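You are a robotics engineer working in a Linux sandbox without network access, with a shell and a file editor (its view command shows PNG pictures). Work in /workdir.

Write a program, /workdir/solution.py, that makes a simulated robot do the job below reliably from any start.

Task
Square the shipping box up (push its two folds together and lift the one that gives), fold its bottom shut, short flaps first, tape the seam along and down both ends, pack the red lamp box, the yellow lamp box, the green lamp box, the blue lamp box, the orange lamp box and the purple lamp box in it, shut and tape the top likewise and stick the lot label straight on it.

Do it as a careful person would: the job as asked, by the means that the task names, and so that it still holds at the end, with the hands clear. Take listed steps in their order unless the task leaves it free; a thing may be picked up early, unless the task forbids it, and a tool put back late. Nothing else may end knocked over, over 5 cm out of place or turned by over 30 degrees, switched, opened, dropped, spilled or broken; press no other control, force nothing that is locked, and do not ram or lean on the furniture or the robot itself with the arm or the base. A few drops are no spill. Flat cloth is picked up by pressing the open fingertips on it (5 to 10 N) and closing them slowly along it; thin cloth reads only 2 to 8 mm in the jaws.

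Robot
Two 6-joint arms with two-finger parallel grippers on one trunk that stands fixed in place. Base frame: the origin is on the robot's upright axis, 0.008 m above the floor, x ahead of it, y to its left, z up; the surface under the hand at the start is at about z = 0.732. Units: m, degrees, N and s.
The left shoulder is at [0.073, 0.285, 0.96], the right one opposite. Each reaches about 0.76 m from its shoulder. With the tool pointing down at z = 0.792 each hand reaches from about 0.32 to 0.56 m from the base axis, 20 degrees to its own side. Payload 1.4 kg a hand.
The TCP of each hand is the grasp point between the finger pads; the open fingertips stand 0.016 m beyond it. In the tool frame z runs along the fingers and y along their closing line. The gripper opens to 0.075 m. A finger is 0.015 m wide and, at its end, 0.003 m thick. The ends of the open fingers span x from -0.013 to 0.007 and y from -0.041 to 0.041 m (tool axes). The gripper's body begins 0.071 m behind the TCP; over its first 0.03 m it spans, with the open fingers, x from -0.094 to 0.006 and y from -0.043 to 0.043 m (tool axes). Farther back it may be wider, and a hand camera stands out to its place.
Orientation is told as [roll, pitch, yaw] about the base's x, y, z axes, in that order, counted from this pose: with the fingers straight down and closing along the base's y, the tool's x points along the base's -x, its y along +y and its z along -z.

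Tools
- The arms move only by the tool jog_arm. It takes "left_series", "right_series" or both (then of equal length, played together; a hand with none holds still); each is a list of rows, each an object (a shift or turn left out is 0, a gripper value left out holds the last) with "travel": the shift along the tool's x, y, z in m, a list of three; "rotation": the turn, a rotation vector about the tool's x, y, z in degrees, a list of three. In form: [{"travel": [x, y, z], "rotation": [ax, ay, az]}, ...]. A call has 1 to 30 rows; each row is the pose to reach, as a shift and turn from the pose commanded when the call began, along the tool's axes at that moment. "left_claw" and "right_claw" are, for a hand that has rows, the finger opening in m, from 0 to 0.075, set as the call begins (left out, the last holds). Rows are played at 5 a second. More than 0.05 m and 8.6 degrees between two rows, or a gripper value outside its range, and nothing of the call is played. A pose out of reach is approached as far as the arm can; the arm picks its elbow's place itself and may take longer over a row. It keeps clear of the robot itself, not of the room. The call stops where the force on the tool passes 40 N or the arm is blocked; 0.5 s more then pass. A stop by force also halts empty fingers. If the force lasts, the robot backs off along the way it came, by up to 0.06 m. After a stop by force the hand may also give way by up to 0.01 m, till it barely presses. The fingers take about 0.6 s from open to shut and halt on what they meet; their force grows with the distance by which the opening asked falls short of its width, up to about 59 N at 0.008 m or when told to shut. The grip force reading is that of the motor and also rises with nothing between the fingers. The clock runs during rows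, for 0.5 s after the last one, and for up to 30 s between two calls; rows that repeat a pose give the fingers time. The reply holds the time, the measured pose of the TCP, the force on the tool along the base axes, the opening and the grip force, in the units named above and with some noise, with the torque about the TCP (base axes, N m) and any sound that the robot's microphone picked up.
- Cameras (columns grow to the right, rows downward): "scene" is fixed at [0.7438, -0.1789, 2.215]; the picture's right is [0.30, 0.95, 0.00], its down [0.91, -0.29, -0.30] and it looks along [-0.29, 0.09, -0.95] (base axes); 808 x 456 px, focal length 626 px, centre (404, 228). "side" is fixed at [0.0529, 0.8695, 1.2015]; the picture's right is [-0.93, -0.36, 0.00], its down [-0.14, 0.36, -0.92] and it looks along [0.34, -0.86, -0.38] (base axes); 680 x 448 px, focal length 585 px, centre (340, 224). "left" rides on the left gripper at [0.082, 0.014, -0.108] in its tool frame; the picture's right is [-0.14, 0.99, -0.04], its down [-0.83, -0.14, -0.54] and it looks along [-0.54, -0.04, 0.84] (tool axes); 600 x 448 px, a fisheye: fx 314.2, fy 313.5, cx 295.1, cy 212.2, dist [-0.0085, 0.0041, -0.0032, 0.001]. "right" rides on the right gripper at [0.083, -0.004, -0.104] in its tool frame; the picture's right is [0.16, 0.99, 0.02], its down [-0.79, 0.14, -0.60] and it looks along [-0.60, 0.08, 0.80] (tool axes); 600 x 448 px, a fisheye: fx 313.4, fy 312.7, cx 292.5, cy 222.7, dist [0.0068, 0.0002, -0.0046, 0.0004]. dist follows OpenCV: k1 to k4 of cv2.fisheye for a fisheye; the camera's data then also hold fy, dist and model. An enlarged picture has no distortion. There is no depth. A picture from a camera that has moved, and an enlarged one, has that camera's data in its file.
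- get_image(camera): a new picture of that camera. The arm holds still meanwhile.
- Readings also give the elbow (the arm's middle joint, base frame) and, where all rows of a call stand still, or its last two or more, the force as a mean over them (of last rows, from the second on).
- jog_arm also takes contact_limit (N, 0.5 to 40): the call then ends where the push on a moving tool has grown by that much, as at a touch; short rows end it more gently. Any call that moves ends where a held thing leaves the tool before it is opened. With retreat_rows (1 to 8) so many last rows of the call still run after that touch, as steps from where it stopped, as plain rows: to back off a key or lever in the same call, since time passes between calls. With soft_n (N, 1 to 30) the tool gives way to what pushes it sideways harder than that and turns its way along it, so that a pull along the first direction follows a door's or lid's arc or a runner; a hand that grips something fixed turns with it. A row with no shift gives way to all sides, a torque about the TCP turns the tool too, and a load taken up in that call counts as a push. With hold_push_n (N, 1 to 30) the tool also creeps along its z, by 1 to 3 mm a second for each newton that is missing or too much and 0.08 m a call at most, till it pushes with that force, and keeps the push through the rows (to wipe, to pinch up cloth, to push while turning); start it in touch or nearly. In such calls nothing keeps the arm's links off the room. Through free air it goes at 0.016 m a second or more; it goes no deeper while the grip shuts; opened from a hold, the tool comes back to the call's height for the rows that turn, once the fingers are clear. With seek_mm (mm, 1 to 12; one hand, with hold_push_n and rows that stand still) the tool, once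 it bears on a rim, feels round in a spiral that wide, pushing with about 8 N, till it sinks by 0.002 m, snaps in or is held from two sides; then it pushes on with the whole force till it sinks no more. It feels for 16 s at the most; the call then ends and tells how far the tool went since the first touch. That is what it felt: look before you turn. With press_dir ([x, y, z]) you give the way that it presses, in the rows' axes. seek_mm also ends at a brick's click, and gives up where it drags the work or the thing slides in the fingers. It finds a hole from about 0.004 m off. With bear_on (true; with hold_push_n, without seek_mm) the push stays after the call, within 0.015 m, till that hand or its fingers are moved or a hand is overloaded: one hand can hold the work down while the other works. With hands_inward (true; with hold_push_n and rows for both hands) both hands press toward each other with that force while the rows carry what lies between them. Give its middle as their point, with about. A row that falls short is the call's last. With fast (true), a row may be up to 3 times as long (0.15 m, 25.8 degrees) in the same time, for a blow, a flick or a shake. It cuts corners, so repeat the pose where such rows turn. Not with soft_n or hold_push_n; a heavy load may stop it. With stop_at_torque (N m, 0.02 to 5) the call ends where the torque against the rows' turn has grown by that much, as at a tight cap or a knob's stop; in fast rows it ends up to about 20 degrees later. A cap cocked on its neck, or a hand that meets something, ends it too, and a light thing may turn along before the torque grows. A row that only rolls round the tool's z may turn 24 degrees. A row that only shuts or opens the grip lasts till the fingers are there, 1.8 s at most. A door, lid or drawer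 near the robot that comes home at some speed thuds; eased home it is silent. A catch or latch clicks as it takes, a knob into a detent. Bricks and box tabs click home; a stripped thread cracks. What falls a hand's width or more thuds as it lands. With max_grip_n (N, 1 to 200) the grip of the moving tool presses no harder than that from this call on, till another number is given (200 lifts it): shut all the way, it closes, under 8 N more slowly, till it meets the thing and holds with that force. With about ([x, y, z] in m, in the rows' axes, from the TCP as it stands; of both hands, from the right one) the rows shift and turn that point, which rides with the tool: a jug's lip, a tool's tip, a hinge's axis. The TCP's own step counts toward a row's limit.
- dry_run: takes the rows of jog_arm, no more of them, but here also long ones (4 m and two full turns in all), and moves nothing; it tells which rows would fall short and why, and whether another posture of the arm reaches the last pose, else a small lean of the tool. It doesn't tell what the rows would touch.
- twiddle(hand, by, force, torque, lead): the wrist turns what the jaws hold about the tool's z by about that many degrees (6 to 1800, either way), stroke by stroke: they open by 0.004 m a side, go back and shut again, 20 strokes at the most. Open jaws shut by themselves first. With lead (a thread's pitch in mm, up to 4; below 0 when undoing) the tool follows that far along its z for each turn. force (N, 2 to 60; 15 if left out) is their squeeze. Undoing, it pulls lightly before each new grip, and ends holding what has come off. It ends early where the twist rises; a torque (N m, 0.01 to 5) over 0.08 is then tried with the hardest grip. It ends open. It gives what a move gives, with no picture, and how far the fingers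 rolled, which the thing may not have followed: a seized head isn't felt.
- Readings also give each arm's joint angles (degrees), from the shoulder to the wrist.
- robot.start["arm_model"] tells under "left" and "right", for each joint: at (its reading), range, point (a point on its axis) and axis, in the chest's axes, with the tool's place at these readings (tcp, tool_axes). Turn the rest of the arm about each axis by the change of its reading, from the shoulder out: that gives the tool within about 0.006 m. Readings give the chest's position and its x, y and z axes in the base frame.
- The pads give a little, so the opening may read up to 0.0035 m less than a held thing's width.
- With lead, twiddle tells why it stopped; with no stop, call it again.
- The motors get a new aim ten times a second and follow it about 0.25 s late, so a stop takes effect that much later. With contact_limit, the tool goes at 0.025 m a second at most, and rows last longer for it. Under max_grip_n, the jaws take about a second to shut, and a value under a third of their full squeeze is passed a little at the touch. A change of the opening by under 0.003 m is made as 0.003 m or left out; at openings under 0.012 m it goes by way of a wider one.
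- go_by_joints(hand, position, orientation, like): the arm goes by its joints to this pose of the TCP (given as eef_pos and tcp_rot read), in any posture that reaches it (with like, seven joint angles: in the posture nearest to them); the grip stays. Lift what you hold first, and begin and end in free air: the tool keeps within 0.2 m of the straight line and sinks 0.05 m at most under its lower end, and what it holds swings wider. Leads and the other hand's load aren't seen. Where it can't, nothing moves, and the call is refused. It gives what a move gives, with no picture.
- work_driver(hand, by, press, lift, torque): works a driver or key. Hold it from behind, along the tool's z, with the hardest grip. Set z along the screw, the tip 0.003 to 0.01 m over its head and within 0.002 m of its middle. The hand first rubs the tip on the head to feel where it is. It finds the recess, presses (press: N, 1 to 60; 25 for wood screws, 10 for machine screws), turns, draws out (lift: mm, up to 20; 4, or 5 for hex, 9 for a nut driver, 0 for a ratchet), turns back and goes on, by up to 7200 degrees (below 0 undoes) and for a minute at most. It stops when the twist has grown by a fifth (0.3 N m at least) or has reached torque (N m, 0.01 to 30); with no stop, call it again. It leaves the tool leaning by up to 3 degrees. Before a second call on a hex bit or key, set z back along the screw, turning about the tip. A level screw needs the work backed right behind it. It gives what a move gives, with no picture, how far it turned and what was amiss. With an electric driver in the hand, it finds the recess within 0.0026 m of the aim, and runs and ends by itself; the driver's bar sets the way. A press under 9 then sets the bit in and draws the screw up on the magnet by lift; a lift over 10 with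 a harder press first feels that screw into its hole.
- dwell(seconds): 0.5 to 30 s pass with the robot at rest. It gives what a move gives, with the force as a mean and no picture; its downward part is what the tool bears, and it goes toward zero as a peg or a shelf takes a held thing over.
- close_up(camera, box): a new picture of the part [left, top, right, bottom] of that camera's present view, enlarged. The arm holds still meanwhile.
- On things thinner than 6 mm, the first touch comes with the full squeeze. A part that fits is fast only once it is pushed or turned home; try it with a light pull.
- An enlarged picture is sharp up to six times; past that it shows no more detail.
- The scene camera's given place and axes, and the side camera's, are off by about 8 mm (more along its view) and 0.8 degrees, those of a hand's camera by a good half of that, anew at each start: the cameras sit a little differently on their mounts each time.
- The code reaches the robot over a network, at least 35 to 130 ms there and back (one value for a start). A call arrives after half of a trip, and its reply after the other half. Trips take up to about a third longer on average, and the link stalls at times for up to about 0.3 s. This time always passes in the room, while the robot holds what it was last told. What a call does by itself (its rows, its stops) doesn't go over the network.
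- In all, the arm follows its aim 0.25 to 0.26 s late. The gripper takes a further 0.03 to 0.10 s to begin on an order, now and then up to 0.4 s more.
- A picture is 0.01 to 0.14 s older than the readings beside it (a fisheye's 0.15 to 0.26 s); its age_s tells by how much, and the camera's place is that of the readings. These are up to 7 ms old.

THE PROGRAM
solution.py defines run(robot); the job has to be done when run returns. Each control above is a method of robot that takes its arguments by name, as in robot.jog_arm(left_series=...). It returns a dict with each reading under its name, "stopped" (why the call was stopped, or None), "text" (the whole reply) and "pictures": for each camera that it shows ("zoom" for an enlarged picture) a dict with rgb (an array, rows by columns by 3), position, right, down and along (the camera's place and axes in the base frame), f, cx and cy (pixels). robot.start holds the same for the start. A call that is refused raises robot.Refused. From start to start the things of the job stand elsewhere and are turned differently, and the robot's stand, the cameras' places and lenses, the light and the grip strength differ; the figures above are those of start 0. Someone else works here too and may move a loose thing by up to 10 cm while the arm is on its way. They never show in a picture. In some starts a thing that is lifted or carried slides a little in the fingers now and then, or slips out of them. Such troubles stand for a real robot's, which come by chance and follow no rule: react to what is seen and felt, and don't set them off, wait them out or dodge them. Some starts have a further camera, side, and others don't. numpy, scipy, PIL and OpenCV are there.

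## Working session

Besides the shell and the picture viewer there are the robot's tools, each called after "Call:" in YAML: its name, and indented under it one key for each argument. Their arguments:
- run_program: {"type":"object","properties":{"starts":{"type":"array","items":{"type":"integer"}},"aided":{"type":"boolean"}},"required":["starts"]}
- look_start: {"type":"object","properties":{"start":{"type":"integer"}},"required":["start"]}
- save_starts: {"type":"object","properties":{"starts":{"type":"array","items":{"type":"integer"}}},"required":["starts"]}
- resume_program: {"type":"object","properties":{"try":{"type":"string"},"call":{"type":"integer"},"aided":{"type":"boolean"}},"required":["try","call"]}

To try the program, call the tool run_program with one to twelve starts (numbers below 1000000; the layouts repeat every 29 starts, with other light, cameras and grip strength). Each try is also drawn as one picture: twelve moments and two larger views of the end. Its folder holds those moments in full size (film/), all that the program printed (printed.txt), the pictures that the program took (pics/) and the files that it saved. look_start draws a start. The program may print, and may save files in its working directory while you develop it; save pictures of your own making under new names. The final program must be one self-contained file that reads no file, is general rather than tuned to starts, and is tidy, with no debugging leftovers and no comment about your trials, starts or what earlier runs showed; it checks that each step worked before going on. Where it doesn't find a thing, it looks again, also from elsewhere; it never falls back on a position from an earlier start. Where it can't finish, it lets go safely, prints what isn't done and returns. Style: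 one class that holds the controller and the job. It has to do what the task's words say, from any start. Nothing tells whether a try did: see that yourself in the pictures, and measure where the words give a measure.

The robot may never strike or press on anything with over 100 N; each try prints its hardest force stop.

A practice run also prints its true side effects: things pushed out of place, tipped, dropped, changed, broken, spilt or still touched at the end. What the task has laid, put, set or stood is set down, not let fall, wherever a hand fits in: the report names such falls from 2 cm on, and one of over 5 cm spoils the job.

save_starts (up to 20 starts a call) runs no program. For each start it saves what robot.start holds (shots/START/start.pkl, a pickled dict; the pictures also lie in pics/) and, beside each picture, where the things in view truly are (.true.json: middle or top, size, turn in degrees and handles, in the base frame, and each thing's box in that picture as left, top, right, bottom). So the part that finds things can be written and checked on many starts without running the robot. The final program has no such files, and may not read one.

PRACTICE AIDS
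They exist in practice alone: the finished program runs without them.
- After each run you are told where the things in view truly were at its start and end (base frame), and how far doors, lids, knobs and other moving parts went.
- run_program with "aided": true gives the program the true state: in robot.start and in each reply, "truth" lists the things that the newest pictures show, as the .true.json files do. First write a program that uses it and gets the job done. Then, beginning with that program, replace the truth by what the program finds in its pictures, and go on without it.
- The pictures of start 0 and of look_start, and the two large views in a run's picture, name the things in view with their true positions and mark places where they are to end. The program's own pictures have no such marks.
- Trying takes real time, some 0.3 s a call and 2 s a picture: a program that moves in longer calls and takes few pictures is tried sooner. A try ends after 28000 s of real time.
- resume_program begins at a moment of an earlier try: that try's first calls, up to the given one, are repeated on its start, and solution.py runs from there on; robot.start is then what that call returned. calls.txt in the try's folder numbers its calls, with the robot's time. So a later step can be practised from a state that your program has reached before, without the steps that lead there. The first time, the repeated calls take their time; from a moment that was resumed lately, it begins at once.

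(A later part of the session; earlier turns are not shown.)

```bash
cd /workdir && ls && wc -l src/*.py
```

```text
cal
dev
exp
pics
py
runs
shots
solution.py
src
start0
tools
view
   180 src/00_head.py
   193 src/10_kin.py
   184 src/20_motion.py
   225 src/30_vision.py
    67 src/35_shapes.py
    86 src/38_calib.py
   179 src/40_survey.py
   138 src/50_gun.py
   165 src/55_square.py
   116 src/60_flaps.py
   134 src/65_tape.py
    48 src/70_turn.py
    74 src/75_pack.py
    83 src/80_label.py
    40 src/90_job.py
     3 src/99_end.py
  1915 total
```

```bash
cd /workdir && cat src/00_head.py src/10_kin.py src/20_motion.py
```

```text
"""Erects, packs, tapes and labels a shipping box with two soft arms.

Units are m, degrees and N. A hand's pose is that of the point between its fingertips.
The box's axes are u (along the seam, to the robot's right), a (across it, away from
the robot) and up.
"""
import itertools
from collections import namedtuple
from contextlib import suppress
from functools import partial
from types import SimpleNamespace

import cv2
import numpy as np
from scipy.optimize import differential_evolution, least_squares
from scipy.spatial.distance import cdist
from scipy.spatial.transform import Rotation

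Aim = namedtuple("Aim", "p R force moment")
Block = namedtuple("Block", "centre R half")
Flap = namedtuple("Flap", "crease outward along slope skew")

X, Y, Z = np.eye(3)
ZERO = np.zeros(3)
HANDS = ("left", "right")
OTHER = {"left": "right", "right": "left"}
SIDE = {"left": 1, "right": -1}

# The robot.
JOINTS = [0, 1, 3, 4, 5, 6]
STIFFNESS = np.array([80, 80, 80, 10, 10, 10])  # N m per radian
SAG = np.array([[0, 0.26, 0, 0, 0, 0], [0, 0.15, 0.15, 0, 0, 0], [0, 0.04, 0.04, 0.4, 0, 0]])  # under each level link
DOWN = np.diag([-1.0, 1.0, -1.0])
TIP = 0.016
OPEN = 0.075
FINGER_TAPER = 13
BENT_ELBOW = 24
MAP_CORNER, MAP_CELL = np.array([0, -1]), 0.005

# The things.
LENGTH, WIDTH, HEIGHT, FLAP, BOARD = 0.22, 0.15, 0.111, 0.075, 0.004
ON_FLAPS, ON_BOTTOM = 0.1875, 0.115  # the height of its rim
FOLDS = np.array([[-LENGTH / 2 - 0.001, 0], [LENGTH / 2 + WIDTH + 0.002, 0]])
LAMP_SIDE, LAMP_HEIGHT, LAMP_WEIGHT = 0.046, 0.085, 0.4
HUES = {"red": 0, "yellow": 51, "green": 133, "blue": 220, "orange": 27, "purple": 267}
SLOTS = [(along, across) for across in (0.046, -0.018) for along in (-0.068, 0.068, 0)]
LABEL, FEEDER = np.array([0.06, 0.09, 0]), np.array([0.12, 0.118, 0.075])
PAPER = np.array([1.08, 1.14, 1.3])  # its colour against that of the card
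GUN_HALF, GUN_WEIGHT, GUN_CENTRE = 0.029, 4.7, np.array([0.05, 0.01, 0])
HANDLE = Block(np.array([-0.064, 0, 0]), np.eye(3), np.array([0.064, 0.011, 0.016]))
HUB, ROLLER = np.array([0.059, 0.029, 0]), np.array([0.166, -0.037, 0])


def vec(*values):
    return np.array(values, float)


def unit(v):
    return v / np.linalg.norm(v, axis=-1, keepdims=True)


def mix(angle, first, second):
    """The direction that lies angle degrees from first toward second."""
    return np.cos(np.radians(angle)) * first + np.sin(np.radians(angle)) * second


def spin(rotation_vector):
    return Rotation.from_rotvec(np.array(rotation_vector, float), degrees=True).as_matrix()


def unspin(R):
    return Rotation.from_matrix(R).as_rotvec(degrees=True)


def frame(z, y):
    """Axes with this z and a y as near to the given one as can be."""
    z = unit(z)
    y = unit(y - z * (y @ z))
    return np.stack([np.cross(y, z), y, z], 1)


def wrap(angle, period=360):
    return (angle + period / 2) % period - period / 2


def heading(v):
    return np.degrees(np.arctan2(v[1], v[0]))


def angle_about(first, second, axis):
    return np.degrees(np.arctan2(np.cross(first, second) @ axis, first @ second))


def aim(p, R, force=ZERO, at=None):
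    """A pose of a hand, with the force that it exerts at its tip or at another point."""
    return Aim(p, R, force, ZERO if at is None else np.cross(at - p, force))


def shifted(goal, by):
    """An aim that lies by this much from another, without its force."""
    return aim(goal.p + by, goal.R)


def alike(first, second):
    return np.linalg.norm(first.p - second.p) < 0.015 and np.linalg.norm(unspin(first.R @ second.R.T)) < 12


def title(name):
    return name + " lamp box" * (name in HUES)


def corners(block):
    signs = np.array(list(itertools.product((-1, 1), repeat=3)))
    return block.centre + signs * block.half @ block.R.T


def rod(start, end, radius):
    """Balls (x, y, z, radius) that fill a rod."""
    count = int(np.ceil(np.linalg.norm(np.subtract(end, start)) / max(0.012, radius))) + 1
    return np.c_[np.linspace(start, end, count), np.full(count, radius)]


def wire(blocks):
    """Small balls along the edges of blocks."""
    balls = []
    for block in blocks:
        ticks = [np.linspace(-1, 1, int(half / 0.012) + 2) if half > 0.003 else [0] for half in block.half]
        points = np.array([point for point in itertools.product(*ticks)
                           if sum(abs(t) == 1 or len(line) == 1 for t, line in zip(point, ticks)) > 1])
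        balls.append(np.c_[block.centre + points * block.half @ block.R.T, np.full(len(points), 0.002)])
    return np.vstack(balls)


def block_gap(balls, block):
    """The least distance from a block of each set of balls."""
    over = np.abs(block.R.T @ balls.reshape(-1, 4).T[:3] - (block.centre @ block.R)[:, None]) - block.half[:, None]
    distances = np.linalg.norm(np.maximum(over, 0), axis=0) + np.minimum(over.max(0), 0)
    return (distances.reshape(balls.shape[:-1]) - balls[..., 3]).min(-1)


def ball_gap(balls, others):
    """The least distance from the other balls of each set of balls."""
    distances = cdist(others[:, :3], balls.reshape(-1, 4)[:, :3])
    distances -= others[:, 3:]
    return (distances.min(0).reshape(balls.shape[:-1]) - balls[..., 3]).min(-1)


class BoxPacker:
    """The controller and the job."""

    def __init__(self, robot):
        self.robot = robot
        self.reply = robot.start
        self.random = np.random.default_rng(0)
        self.arms = {hand: self.read_arm(hand) for hand in HANDS}
        for hand, arm in self.arms.items():
            model = robot.start["arm_model"][hand]
            axes = np.array(model["tool_axes"]).T
            tip = np.add(model["tcp"], robot.start["chest position"]) + TIP * axes[:, 2]
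            arm.zero = arm.sign * (self.joints_for(hand, tip, axes)[0] - np.array(model["at"])[JOINTS])
            self.take_measured_as_commanded(hand)
        self.lenses = dict(robot.start["pictures"])
        self.camera_errors = {camera: np.zeros(6) for camera in self.lenses}
        self.mounts = {camera: self.mount_of(camera, picture) for camera, picture in self.lenses.items()}
        self.card = {}
        self.heard = []
        self.table = 0.74
        self.clutter = []
        self.inland = None
        self.places = {}
        self.home = None
        self.rim = ON_FLAPS
        self.flaps = 0, 0, 0, 0
        self.obstacles = {
            "robot": [Block(vec(0.02, 0, 0.84), np.eye(3), vec(0.135, 0.455, 0.035)),
                      Block(vec(-0.05, 0, 1.3), np.eye(3), vec(0.05, 0.05, 0.45))],
            "room": [Block(vec(0.8, 0, 0.42), np.eye(3), vec(0.6, 1, 0.42)),
                     Block(vec(1.1, 0, 0.5), np.eye(3), vec(0.5, 1, 0.5)),
                     Block(vec(0, -1.12, 1), np.eye(3), vec(2, 0.5, 1))]}

    # ------------------------------------------------------------------ the arms' geometry

    def read_arm(self, hand):
        """Link lengths and joint ranges from the robot's own model of an arm."""
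        model = self.robot.start["arm_model"][hand]
        chest = np.array(self.robot.start["chest position"])
        points, axes = np.array(model["point"])[JOINTS] + chest, unit(np.array(model["axis"])[JOINTS])
        tool = np.array(model["tool_axes"]).T
        wrist = points[5] + axes[5] * ((points[4] - points[5]) @ axes[5])
        links = np.diff([*points[1:4], wrist], axis=0)
        low, high = np.array(model["range"], float)[JOINTS].T
        low[2] = BENT_ELBOW
        return SimpleNamespace(
            base=vec(*points[0, :2], points[1, 2]), shoulder=np.linalg.norm((points[1] - points[0])[:2]),
            links=np.linalg.norm(np.cross(links, axes[1]), axis=1),
            wrist=tool.T @ (wrist - chest - model["tcp"]) - TIP * Z, low=low + 1.5, high=high - 1.5,
            sign=np.sign([axes[0, 2], 1, 1, 1, axes[4] @ np.cross(axes[1], links[2]), axes[5] @ tool[:, 2]]),
            zero=np.zeros(6), offsets=np.zeros(6), shift=ZERO, claw=OPEN, load=None)

    def chain(self, hand, q):
        """Joint points, joint axes, tip and tool axes at the joint angles q (one posture or many)."""
        arm = self.arms[hand]
        g = np.moveaxis(arm.zero + arm.sign * q, -1, 0)[..., None]
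        out, across = mix(g[0], X, Y), mix(g[0], Y, -X)
        points = [arm.base + 0 * out, arm.base + arm.shoulder * out]
        for length, pitch in zip(arm.links, np.cumsum(g[1:4], axis=0)):
            along = mix(pitch, out, -Z)
            points.append(points[-1] + length * along)
        fifth = np.cross(across, along)
        z = mix(g[4], along, np.cross(fifth, along))
        x = mix(g[5], fifth, np.cross(z, fifth))
        R = np.stack([x, np.cross(z, x), z], -1)
        axes = np.stack([Z + 0 * out, across, across, across, fifth, z], -2) * arm.sign[:, None]
        return np.stack(points + points[-1:], -2), axes, points[-1] - R @ arm.wrist, R

    def joints_for(self, hand, p, R):
        """The joint angles at which a pose is read, and the room left to the joints' ends."""
        arm = self.arms[hand]
        wrist = p + R @ arm.wrist - arm.base
        azimuth = heading(wrist)
        out, across, z = mix(azimuth, X, Y), mix(azimuth, Y, -X), R[:, 2]
        along = unit(z - across * (z @ across))
        fifth = np.cross(across, along)
        upper, fore, last = arm.links
        reach = wrist - last * along - arm.shoulder * out
        span = np.linalg.norm(reach)
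        rise = heading((reach @ out, reach[2]))
        first, second = (np.degrees(np.arccos(np.clip((a * a + span * span - b * b) / (2 * a * span), -1, 1)))
                         for a, b in ((upper, fore), (fore, upper)))
        pitches = np.diff([0, -rise - first, second - rise, heading((along @ out, -along[2]))])
        g = vec(azimuth, *pitches, angle_about(along, z, fifth), angle_about(fifth, R[:, 0], z))
        middle = (arm.low + arm.high) / 2
        q = middle + wrap(arm.sign * (g - arm.zero) - middle)
        return q, min((q - arm.low).min(), (arm.high - q).min()) + 500 * min(0, upper + fore - span)

    def errors(self, hand, q):
        """How far the joints truly stand from their readings: by their zero errors and by sagging."""
        arm = self.arms[hand]
        pitches = np.cumsum((arm.zero + arm.sign * q)[..., 1:4], -1)
        return arm.offsets + np.cos(np.radians(pitches)) @ SAG

    def posture(self, hand, pose):
        """Like joints_for, for a pose that the hand is truly to take."""
        arm = self.arms[hand]
        q, room = self.joints_for(hand, pose[0] - arm.shift, pose[1])
        beyond = room - min((q - arm.low).min(), (arm.high - q).min())
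        q = q - self.errors(hand, q)
        return q, min((q - arm.low).min(), (arm.high - q).min()) + beyond

    def pose_at(self, hand, q):
        """Where the hand truly is when its joints read q."""
        arm = self.arms[hand]
        p, R = self.chain(hand, q + self.errors(hand, q))[2:]
        return aim(p + arm.shift, R)

    def read_pose(self, hand):
        R = Rotation.from_euler("xyz", self.reply[hand + "_tcp_rot"], degrees=True).as_matrix() @ DOWN
        return self.reply[hand + "_eef_pos"] + TIP * R[:, 2], R

    def joints(self, hand):
        return self.joints_for(hand, *self.read_pose(hand))[0]

    def pose(self, hand):
        return self.pose_at(hand, self.joints(hand))

    def opening(self, hand):
        return self.reply[hand + "_gripper_width"]

    def give(self, hand, q, goal):
        """How far the soft joints give under the aim's force and the hand's load."""
        points, axes, p, R = self.chain(hand, q + self.arms[hand].offsets)
        moments = np.cross(p - points, goal.force) + goal.moment
        load = self.arms[hand].load
        if load:
            moments += np.cross(p + R @ load.centre - points, load.weight * Z)
        return np.degrees((axes * moments).sum(1) / STIFFNESS)

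    def command(self, hand, goal):
        """The joint command for an aim. Out of reach, the tool leans to keep its working point in place."""
        arm = self.arms[hand]
        q, _ = self.posture(hand, goal)
        give = self.give(hand, q, goal)
        low, high = np.maximum(arm.low, arm.low - give), np.minimum(arm.high, arm.high - give)
        if (q < low).any() or (q > high).any():
            def miss(trial):
                p, R = self.pose_at(hand, trial)[:2]
                point = arm.load.point if arm.load else ZERO
                return np.r_[1000 * (p - goal.p + (R - goal.R) @ point), 0.25 * unspin(R @ goal.R.T)]
            q = least_squares(miss, np.clip(q, low + 0.1, high - 0.1), bounds=(low, high), max_nfev=25).x
        return np.clip(q + self.give(hand, q, goal), arm.low, arm.high)

    def room(self, hand, goal):
        """The degrees left to the joints' ends at an aim."""
        arm = self.arms[hand]
        q, room = self.posture(hand, goal)
        q = q + self.give(hand, q, goal)
        return min(room, (q - arm.low).min(), (arm.high - q).min())

    def leaned(self, hand, goal, axis, angles):
        """The aim with the tool turned about an axis by the first of these angles that leaves the joints room."""
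        best, most = goal, -np.inf
        for angle in angles:
            trial = goal._replace(R=spin(angle * axis) @ goal.R)
            room = self.room(hand, trial)
            if room > most:
                best, most = trial, room
            if room > 9:
                break
        return best

    def balls(self, hand, q, claw=None, loaded=True):
        """Balls that fill an arm, its hand and what that holds (one posture or many)."""
        arm = self.arms[hand]
        half = (arm.claw if claw is None else claw) / 2
        parts = [rod((-0.044, 0, -0.186), (-0.044, 0, -0.116), 0.031), [(0.088, 0, -0.129, 0.022)],
                 rod((-0.02, 0, -0.141), (0.07, 0, -0.131), 0.008)]
        parts += [rod((x, -0.033, -0.096), (x, 0.033, -0.096), 0.011) for x in (-0.004, -0.044, -0.084)]
        for side in (-1, 1):
            outline = vec((0.003, half + 0.02, -0.082), (0.003, half + 0.0015, -0.002),
                          (-0.006, half + 0.0015, -0.002), (-0.048, half + 0.008, -0.053),
                          (-0.092, half + 0.012, -0.075), (0.003, half + 0.02, -0.082)) * (1, side, 1)
            parts += [rod(start, end, 0.0025)[1:] for start, end in zip(outline, outline[1:])]
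        parts = np.vstack(parts + ([arm.load.balls] if arm.load and loaded else []))
        points, axes, p, R = self.chain(hand, q + arm.offsets)
        shoulder, elbow, forearm, wrist = (points[..., i, :] for i in range(1, 5))
        crook = elbow + 0.05 * np.cross(unit(forearm - elbow), axes[..., 1, :])
        motor = wrist + 0.055 * np.cross(unit(wrist - forearm), axes[..., 1, :])
        links = np.concatenate([[shoulder - 0.05 * Z], np.linspace(shoulder, elbow, 7), np.linspace(crook, forearm, 7),
                                np.linspace(wrist, motor, 3)])
        centres = np.concatenate([np.moveaxis(links, 0, -2), p[..., None, :] + parts[:, :3] @ np.swapaxes(R, -1, -2)], -2)
        radii = np.r_[[0.045] * 8, [0.04] * 7, [0.037] * 3, parts[:, 3]]
        return np.concatenate([centres + arm.shift, np.broadcast_to(radii, centres.shape[:-1])[..., None]], -1)

    @staticmethod
    def on_map(field, points):
        cells = np.clip(np.round((points[..., :2] - MAP_CORNER) / MAP_CELL).astype(int), 0, np.array(field.shape) - 1)
        return field[cells[..., 0], cells[..., 1]]

    def gap(self, balls, ignore=()):
        """How far sets of balls keep from the obstacles."""
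        gaps = [block_gap(balls, block) for name, blocks in self.obstacles.items() if name not in ignore
                for block in blocks]
        for field, height in self.clutter:
            above = np.maximum(balls[..., 2] - self.table - height, 0)
            gaps.append((np.hypot(self.on_map(field, balls), above) - balls[..., 3]).min(-1))
        return np.min(gaps, 0)

    def clearance(self, hand, q, ignore=(), claw=None, touch=()):
        """How far postures keep from the obstacles, from the arm itself and from the space that the other arm needs.

        The fingers and what they hold may touch the obstacles named in touch.
        """
        balls = self.balls(hand, q, claw)
        apart = np.linalg.norm(balls[..., :8, None, :3] - balls[..., None, 18::2, :3], axis=-1)
        gaps = [self.gap(balls[..., 2:, :], (*ignore, *touch)),
                (apart - balls[..., :8, 3:] - balls[..., None, 18::2, 3]).min((-1, -2))]
        body = balls[..., balls.reshape(-1, *balls.shape[-2:])[0, :, 3] > 0.005, :]
        gaps += [block_gap(body, block) for name in touch for block in self.obstacles[name]]
        if "arm" not in ignore:
            gaps.append(ball_gap(balls, self.balls(OTHER[hand], self.arms[OTHER[hand]].commanded)) - 0.02)
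        return np.min(gaps, 0)

    def ease(self, hand, aims, ignore=(), claw=None, touch=("table",)):
        """How well a hand can take these aims: 1 with room to spare, below 0 where it can't."""
        room = min(self.room(hand, goal) for goal in aims)
        if room < -15:
            return room / 5
        gap = self.clearance(hand, np.array([self.posture(hand, goal)[0] for goal in aims]), ignore, claw, touch).min()
        return min(1, room / 8) / 2 + min(1, gap / 0.015) / 2 + min(0, room / 8, gap / 0.008)

    def ease_of_both(self, steps, ignore):
        return min(self.ease(hand, [aims[hand] for aims in steps], ("arm", *ignore), 0) for hand in HANDS)

    # ------------------------------------------------------------------ moving

    def call(self, tool, **arguments):
        reply = getattr(self.robot, tool)(**arguments)
        if "left_eef_pos" in reply:
            self.reply = reply
        self.heard += str(reply.get("heard", "")).replace(",", " ").split()
        return reply

    @staticmethod
    def expect(condition, trouble):
        if not condition:
            raise RuntimeError(trouble)

    def take_measured_as_commanded(self, hand):
        arm = self.arms[hand]
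        arm.commanded, arm.goal, arm.in_step = self.joints(hand), self.pose(hand), False

    def play(self, rows, claws=None, **options):
        """Plays joint commands, as many for one hand as for the other."""
        rows = {hand: np.vstack([self.arms[hand].commanded, q]) for hand, q in rows.items()}
        pieces = 1
        for hand, q in rows.items():
            p, R = self.chain(hand, np.linspace(q[:-1], q[1:], 11))[2:]
            shifts = np.linalg.norm(np.diff(p, axis=0), axis=2)
            turns = np.degrees(np.linalg.norm(np.diff(R, axis=0), axis=(2, 3))) / np.sqrt(2)
            pieces = np.maximum(pieces, np.ceil(10 * np.maximum(shifts / 0.045, turns / 8).max(0)))
            self.arms[hand].claw = (claws or {}).get(hand, self.arms[hand].claw)
        rows = {hand: np.vstack([np.linspace(a, b, int(n) + 1)[1:] for a, b, n in zip(q, q[1:], pieces)])
                for hand, q in rows.items()}
        done = 0
        while done < pieces.sum():
            arguments = {hand + "_claw": float(claw) for hand, claw in (claws or {}).items()}
            for hand, q in rows.items():
                arm = self.arms[hand]
                origin, axes = self.chain(hand, arm.commanded)[2:]
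                p, R = self.chain(hand, q[done:done + 30])[2:]
                travels = (p - TIP * R[:, :, 2] - origin) @ axes + TIP * Z
                arguments[hand + "_series"] = [{"travel": travel.tolist(), "rotation": turn.tolist()}
                                               for travel, turn in zip(travels, unspin(axes.T @ R))]
                arm.commanded = q[done:done + 30][-1]
            resting = {hand: self.joints(hand) for hand in HANDS if hand not in rows}
            reply = self.call("jog_arm", **arguments, **options)
            stopped = reply["stopped"] or ("out of reach" if "out of reach" in reply["text"] else None)
            if stopped:
                self.recover(resting if reply["stopped"] else {}, rows)
            self.check_loads()
            if stopped:
                self.expect("held thing" in stopped, "a move was cut short: " + stopped)
                done += int(stopped.split()[3]) - 1 if stopped.split()[3].isdigit() else 29
                return self.play({hand: q[min(done, len(q) - 1):] for hand, q in rows.items()}, claws, **options)
            done += 30

    def recover(self, resting, moving):
        """A stop makes both arms stay where they are. A hand that was resting on something then presses on it again."""
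        self.call("dwell", seconds=0.8)
        for hand in moving:
            self.take_measured_as_commanded(hand)
        for hand, q in resting.items():
            arm = self.arms[hand]
            pressing, arm.commanded, arm.in_step = arm.commanded, q, False
            self.play({hand: [pressing]})

    def check_loads(self):
        for hand, arm in self.arms.items():
            if arm.load and arm.load.weight and self.opening(hand) < 0.014:
                self.places[arm.load.name][:2], arm.load = self.pose(hand).p[:2], None
                raise InterruptedError(f"a thing has slipped out of the {hand} hand")

    def between(self, ways, step, turn, starts=None):
        """Aims at most a step and a turn apart, on straight lines through each hand's aims."""
        last = dict(starts or {hand: self.arms[hand].goal for hand in ways})
        rows = {hand: [] for hand in ways}
        for goals in zip(*ways.values()):
            turns = [unspin(goal.R @ last[hand].R.T) for hand, goal in zip(ways, goals)]
            count = max(max(np.linalg.norm(goal.p - last[hand].p) / step, np.linalg.norm(by) / turn)
                        for hand, goal, by in zip(ways, goals, turns))
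            for hand, goal, by in zip(ways, goals, turns):
                start, last[hand] = last[hand], goal
                for share in np.linspace(0, 1, max(1, int(np.ceil(count - 1e-6))) + 1)[1:]:
                    blend = Aim(*(a + share * (b - a) for a, b in zip(start, goal)))
                    rows[hand].append(blend._replace(R=spin(share * by) @ start.R))
        return rows

    def move(self, ways, step=0.015, turn=6, claws=None):
        """Moves one hand or both on straight lines through lists of aims."""
        rows = self.between(ways, step, turn)
        self.play({hand: [self.command(hand, row) for row in rows[hand]] for hand in ways}, claws)
        for hand, way in ways.items():
            self.arms[hand].goal = way[-1]

    def move_both(self, steps, step=0.01, turn=4):
        self.move({hand: [aims[hand] for aims in steps] for hand in HANDS}, step, turn)

    def grip(self, hand, claw, force=200):
        goal = self.arms[hand].goal
        self.play({hand: [self.command(hand, goal)] * 3}, {hand: claw}, max_grip_n=force)
        self.arms[hand].goal = goal

    def route(self, hand, start, end, margin=0.02):
        """Postures that lead clear of everything from start to end."""
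        arm = self.arms[hand]
        ends = np.array([start, end])
        tips, slack = self.pose_at(hand, ends).p, self.clearance(hand, ends) - 0.002

        def free(a, b):
            q = np.linspace(a, b, int(np.abs(b - a).max() / 3) + 3)
            away = np.linalg.norm(self.pose_at(hand, q).p[:, None] - tips, axis=2)
            return (self.clearance(hand, q) >= np.minimum(margin, (slack + 0.15 * away).min(1))).all()

        if free(start, end):
            return [end]
        for lift in (0.05, 0.1, 0.16):
            raised = [self.command(hand, shifted(self.pose_at(hand, q), (tips[:, 2].max() + lift - tip[2]) * Z))
                      for q, tip in zip(ends, tips)]
            if free(start, raised[0]) and free(*raised) and free(raised[1], end):
                return [*raised, end]
        for spread in (15, 30, 45):
            vias = start + self.random.random((300, 1)) * (end - start) + self.random.normal(0, spread, (300, 6))
            vias = np.clip(vias, arm.low + 3, arm.high - 3)
            vias = vias[(self.clearance(hand, vias) > margin) & self.faces_outward(hand, vias)]
            from_start, to_end = [], []
            for via in sorted(vias, key=lambda q: np.linalg.norm((ends - q) * (1, 1, 1, 1, 1, 0.3), axis=1).sum())[:40]:
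                leaves, arrives = free(start, via), free(via, end)
                if leaves and arrives:
                    return [via, end]
                from_start += [via] * int(leaves)
                to_end += [via] * int(arrives)
            for first, second in itertools.product(from_start[:5], to_end[:5]):
                if free(first, second):
                    return [first, second, end]
        if margin > 0.005:
            return self.route(hand, start, end, margin / 2)
        raise RuntimeError(f"the {hand} arm finds no clear way")

    def faces_outward(self, hand, q):
        """Whether the wrist lies well ahead of the arm's upright axis, where its posture is plain."""
        wrist = self.chain(hand, q)[0][..., 4, :] - self.arms[hand].base
        return (wrist * mix(q[..., :1], X, Y)).sum(-1) > 0.09

    def travel(self, hand, goal, claw=None):
        """Takes a hand through free air to an aim."""
        arm = self.arms[hand]
        if not arm.in_step:
            self.fall_in_step(hand)
        arm.claw = arm.claw if claw is None else claw
        end = self.command(hand, goal)
        sag = self.give(hand, end, goal)
        way = self.route(hand, self.joints(hand), end - sag)
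        way = [np.clip(q + self.give(hand, q, goal), arm.low, arm.high) for q in way[:-1]] + [end]
        self.play({hand: way}, None if claw is None else {hand: claw})
        arm.goal = goal
        if not arm.in_step:
            self.fall_in_step(hand)

    def fall_in_step(self, hand):
        """Rows count from the pose last commanded: after a stop, this makes that pose known again."""
        arm = self.arms[hand]
        q = np.clip(arm.commanded, arm.low, arm.high)
        p, R = self.chain(hand, q)[2:]
        try:
            reply = self.call("go_by_joints", hand=hand, position=(p - TIP * R[:, 2]).tolist(),
                              orientation=Rotation.from_matrix(R @ DOWN).as_euler("xyz", degrees=True).tolist(),
                              like=np.insert(q, 2, 0).tolist())
        except self.robot.Refused:
            return
        arm.commanded, arm.in_step = q, not reply["stopped"]

    def stand_back(self, hand, points=None):
        """Folds an arm away to where it hides the least of the table, or of these points, from the scene camera."""
        if points is None:
            points = self.patch(vec(0.5, 0, self.table), 0.22, 0.55, 0.055).reshape(-1, 3)
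        eye = self.camera_pose("scene")[0]
        rays = unit(np.asarray(points) - eye)
        q = np.array([(SIDE[hand] * swing, lift, bend, nod, 90, 0) for swing in range(-30, 121, 15)
                      for lift, bend, nod in ((-25, 110, 75), (-40, 112, 72), (-55, 108, 78))], float)
        q = q[self.clearance(hand, q) > 0.025]
        balls = self.balls(hand, q)
        misses = np.linalg.norm(np.cross(balls[:, :, None, :3] - eye, rays), axis=-1) - balls[:, :, 3:]
        hidden = (misses.min(1) < 0.02).mean(1)
        far = np.abs(q - self.joints(hand)).max(1)
        near = self.pose_at(hand, q).p[:, 1] * SIDE[hand] < 0.25
        self.travel(hand, self.pose_at(hand, q[np.argmin(hidden + 0.05 * near + far / 5000)]))
```

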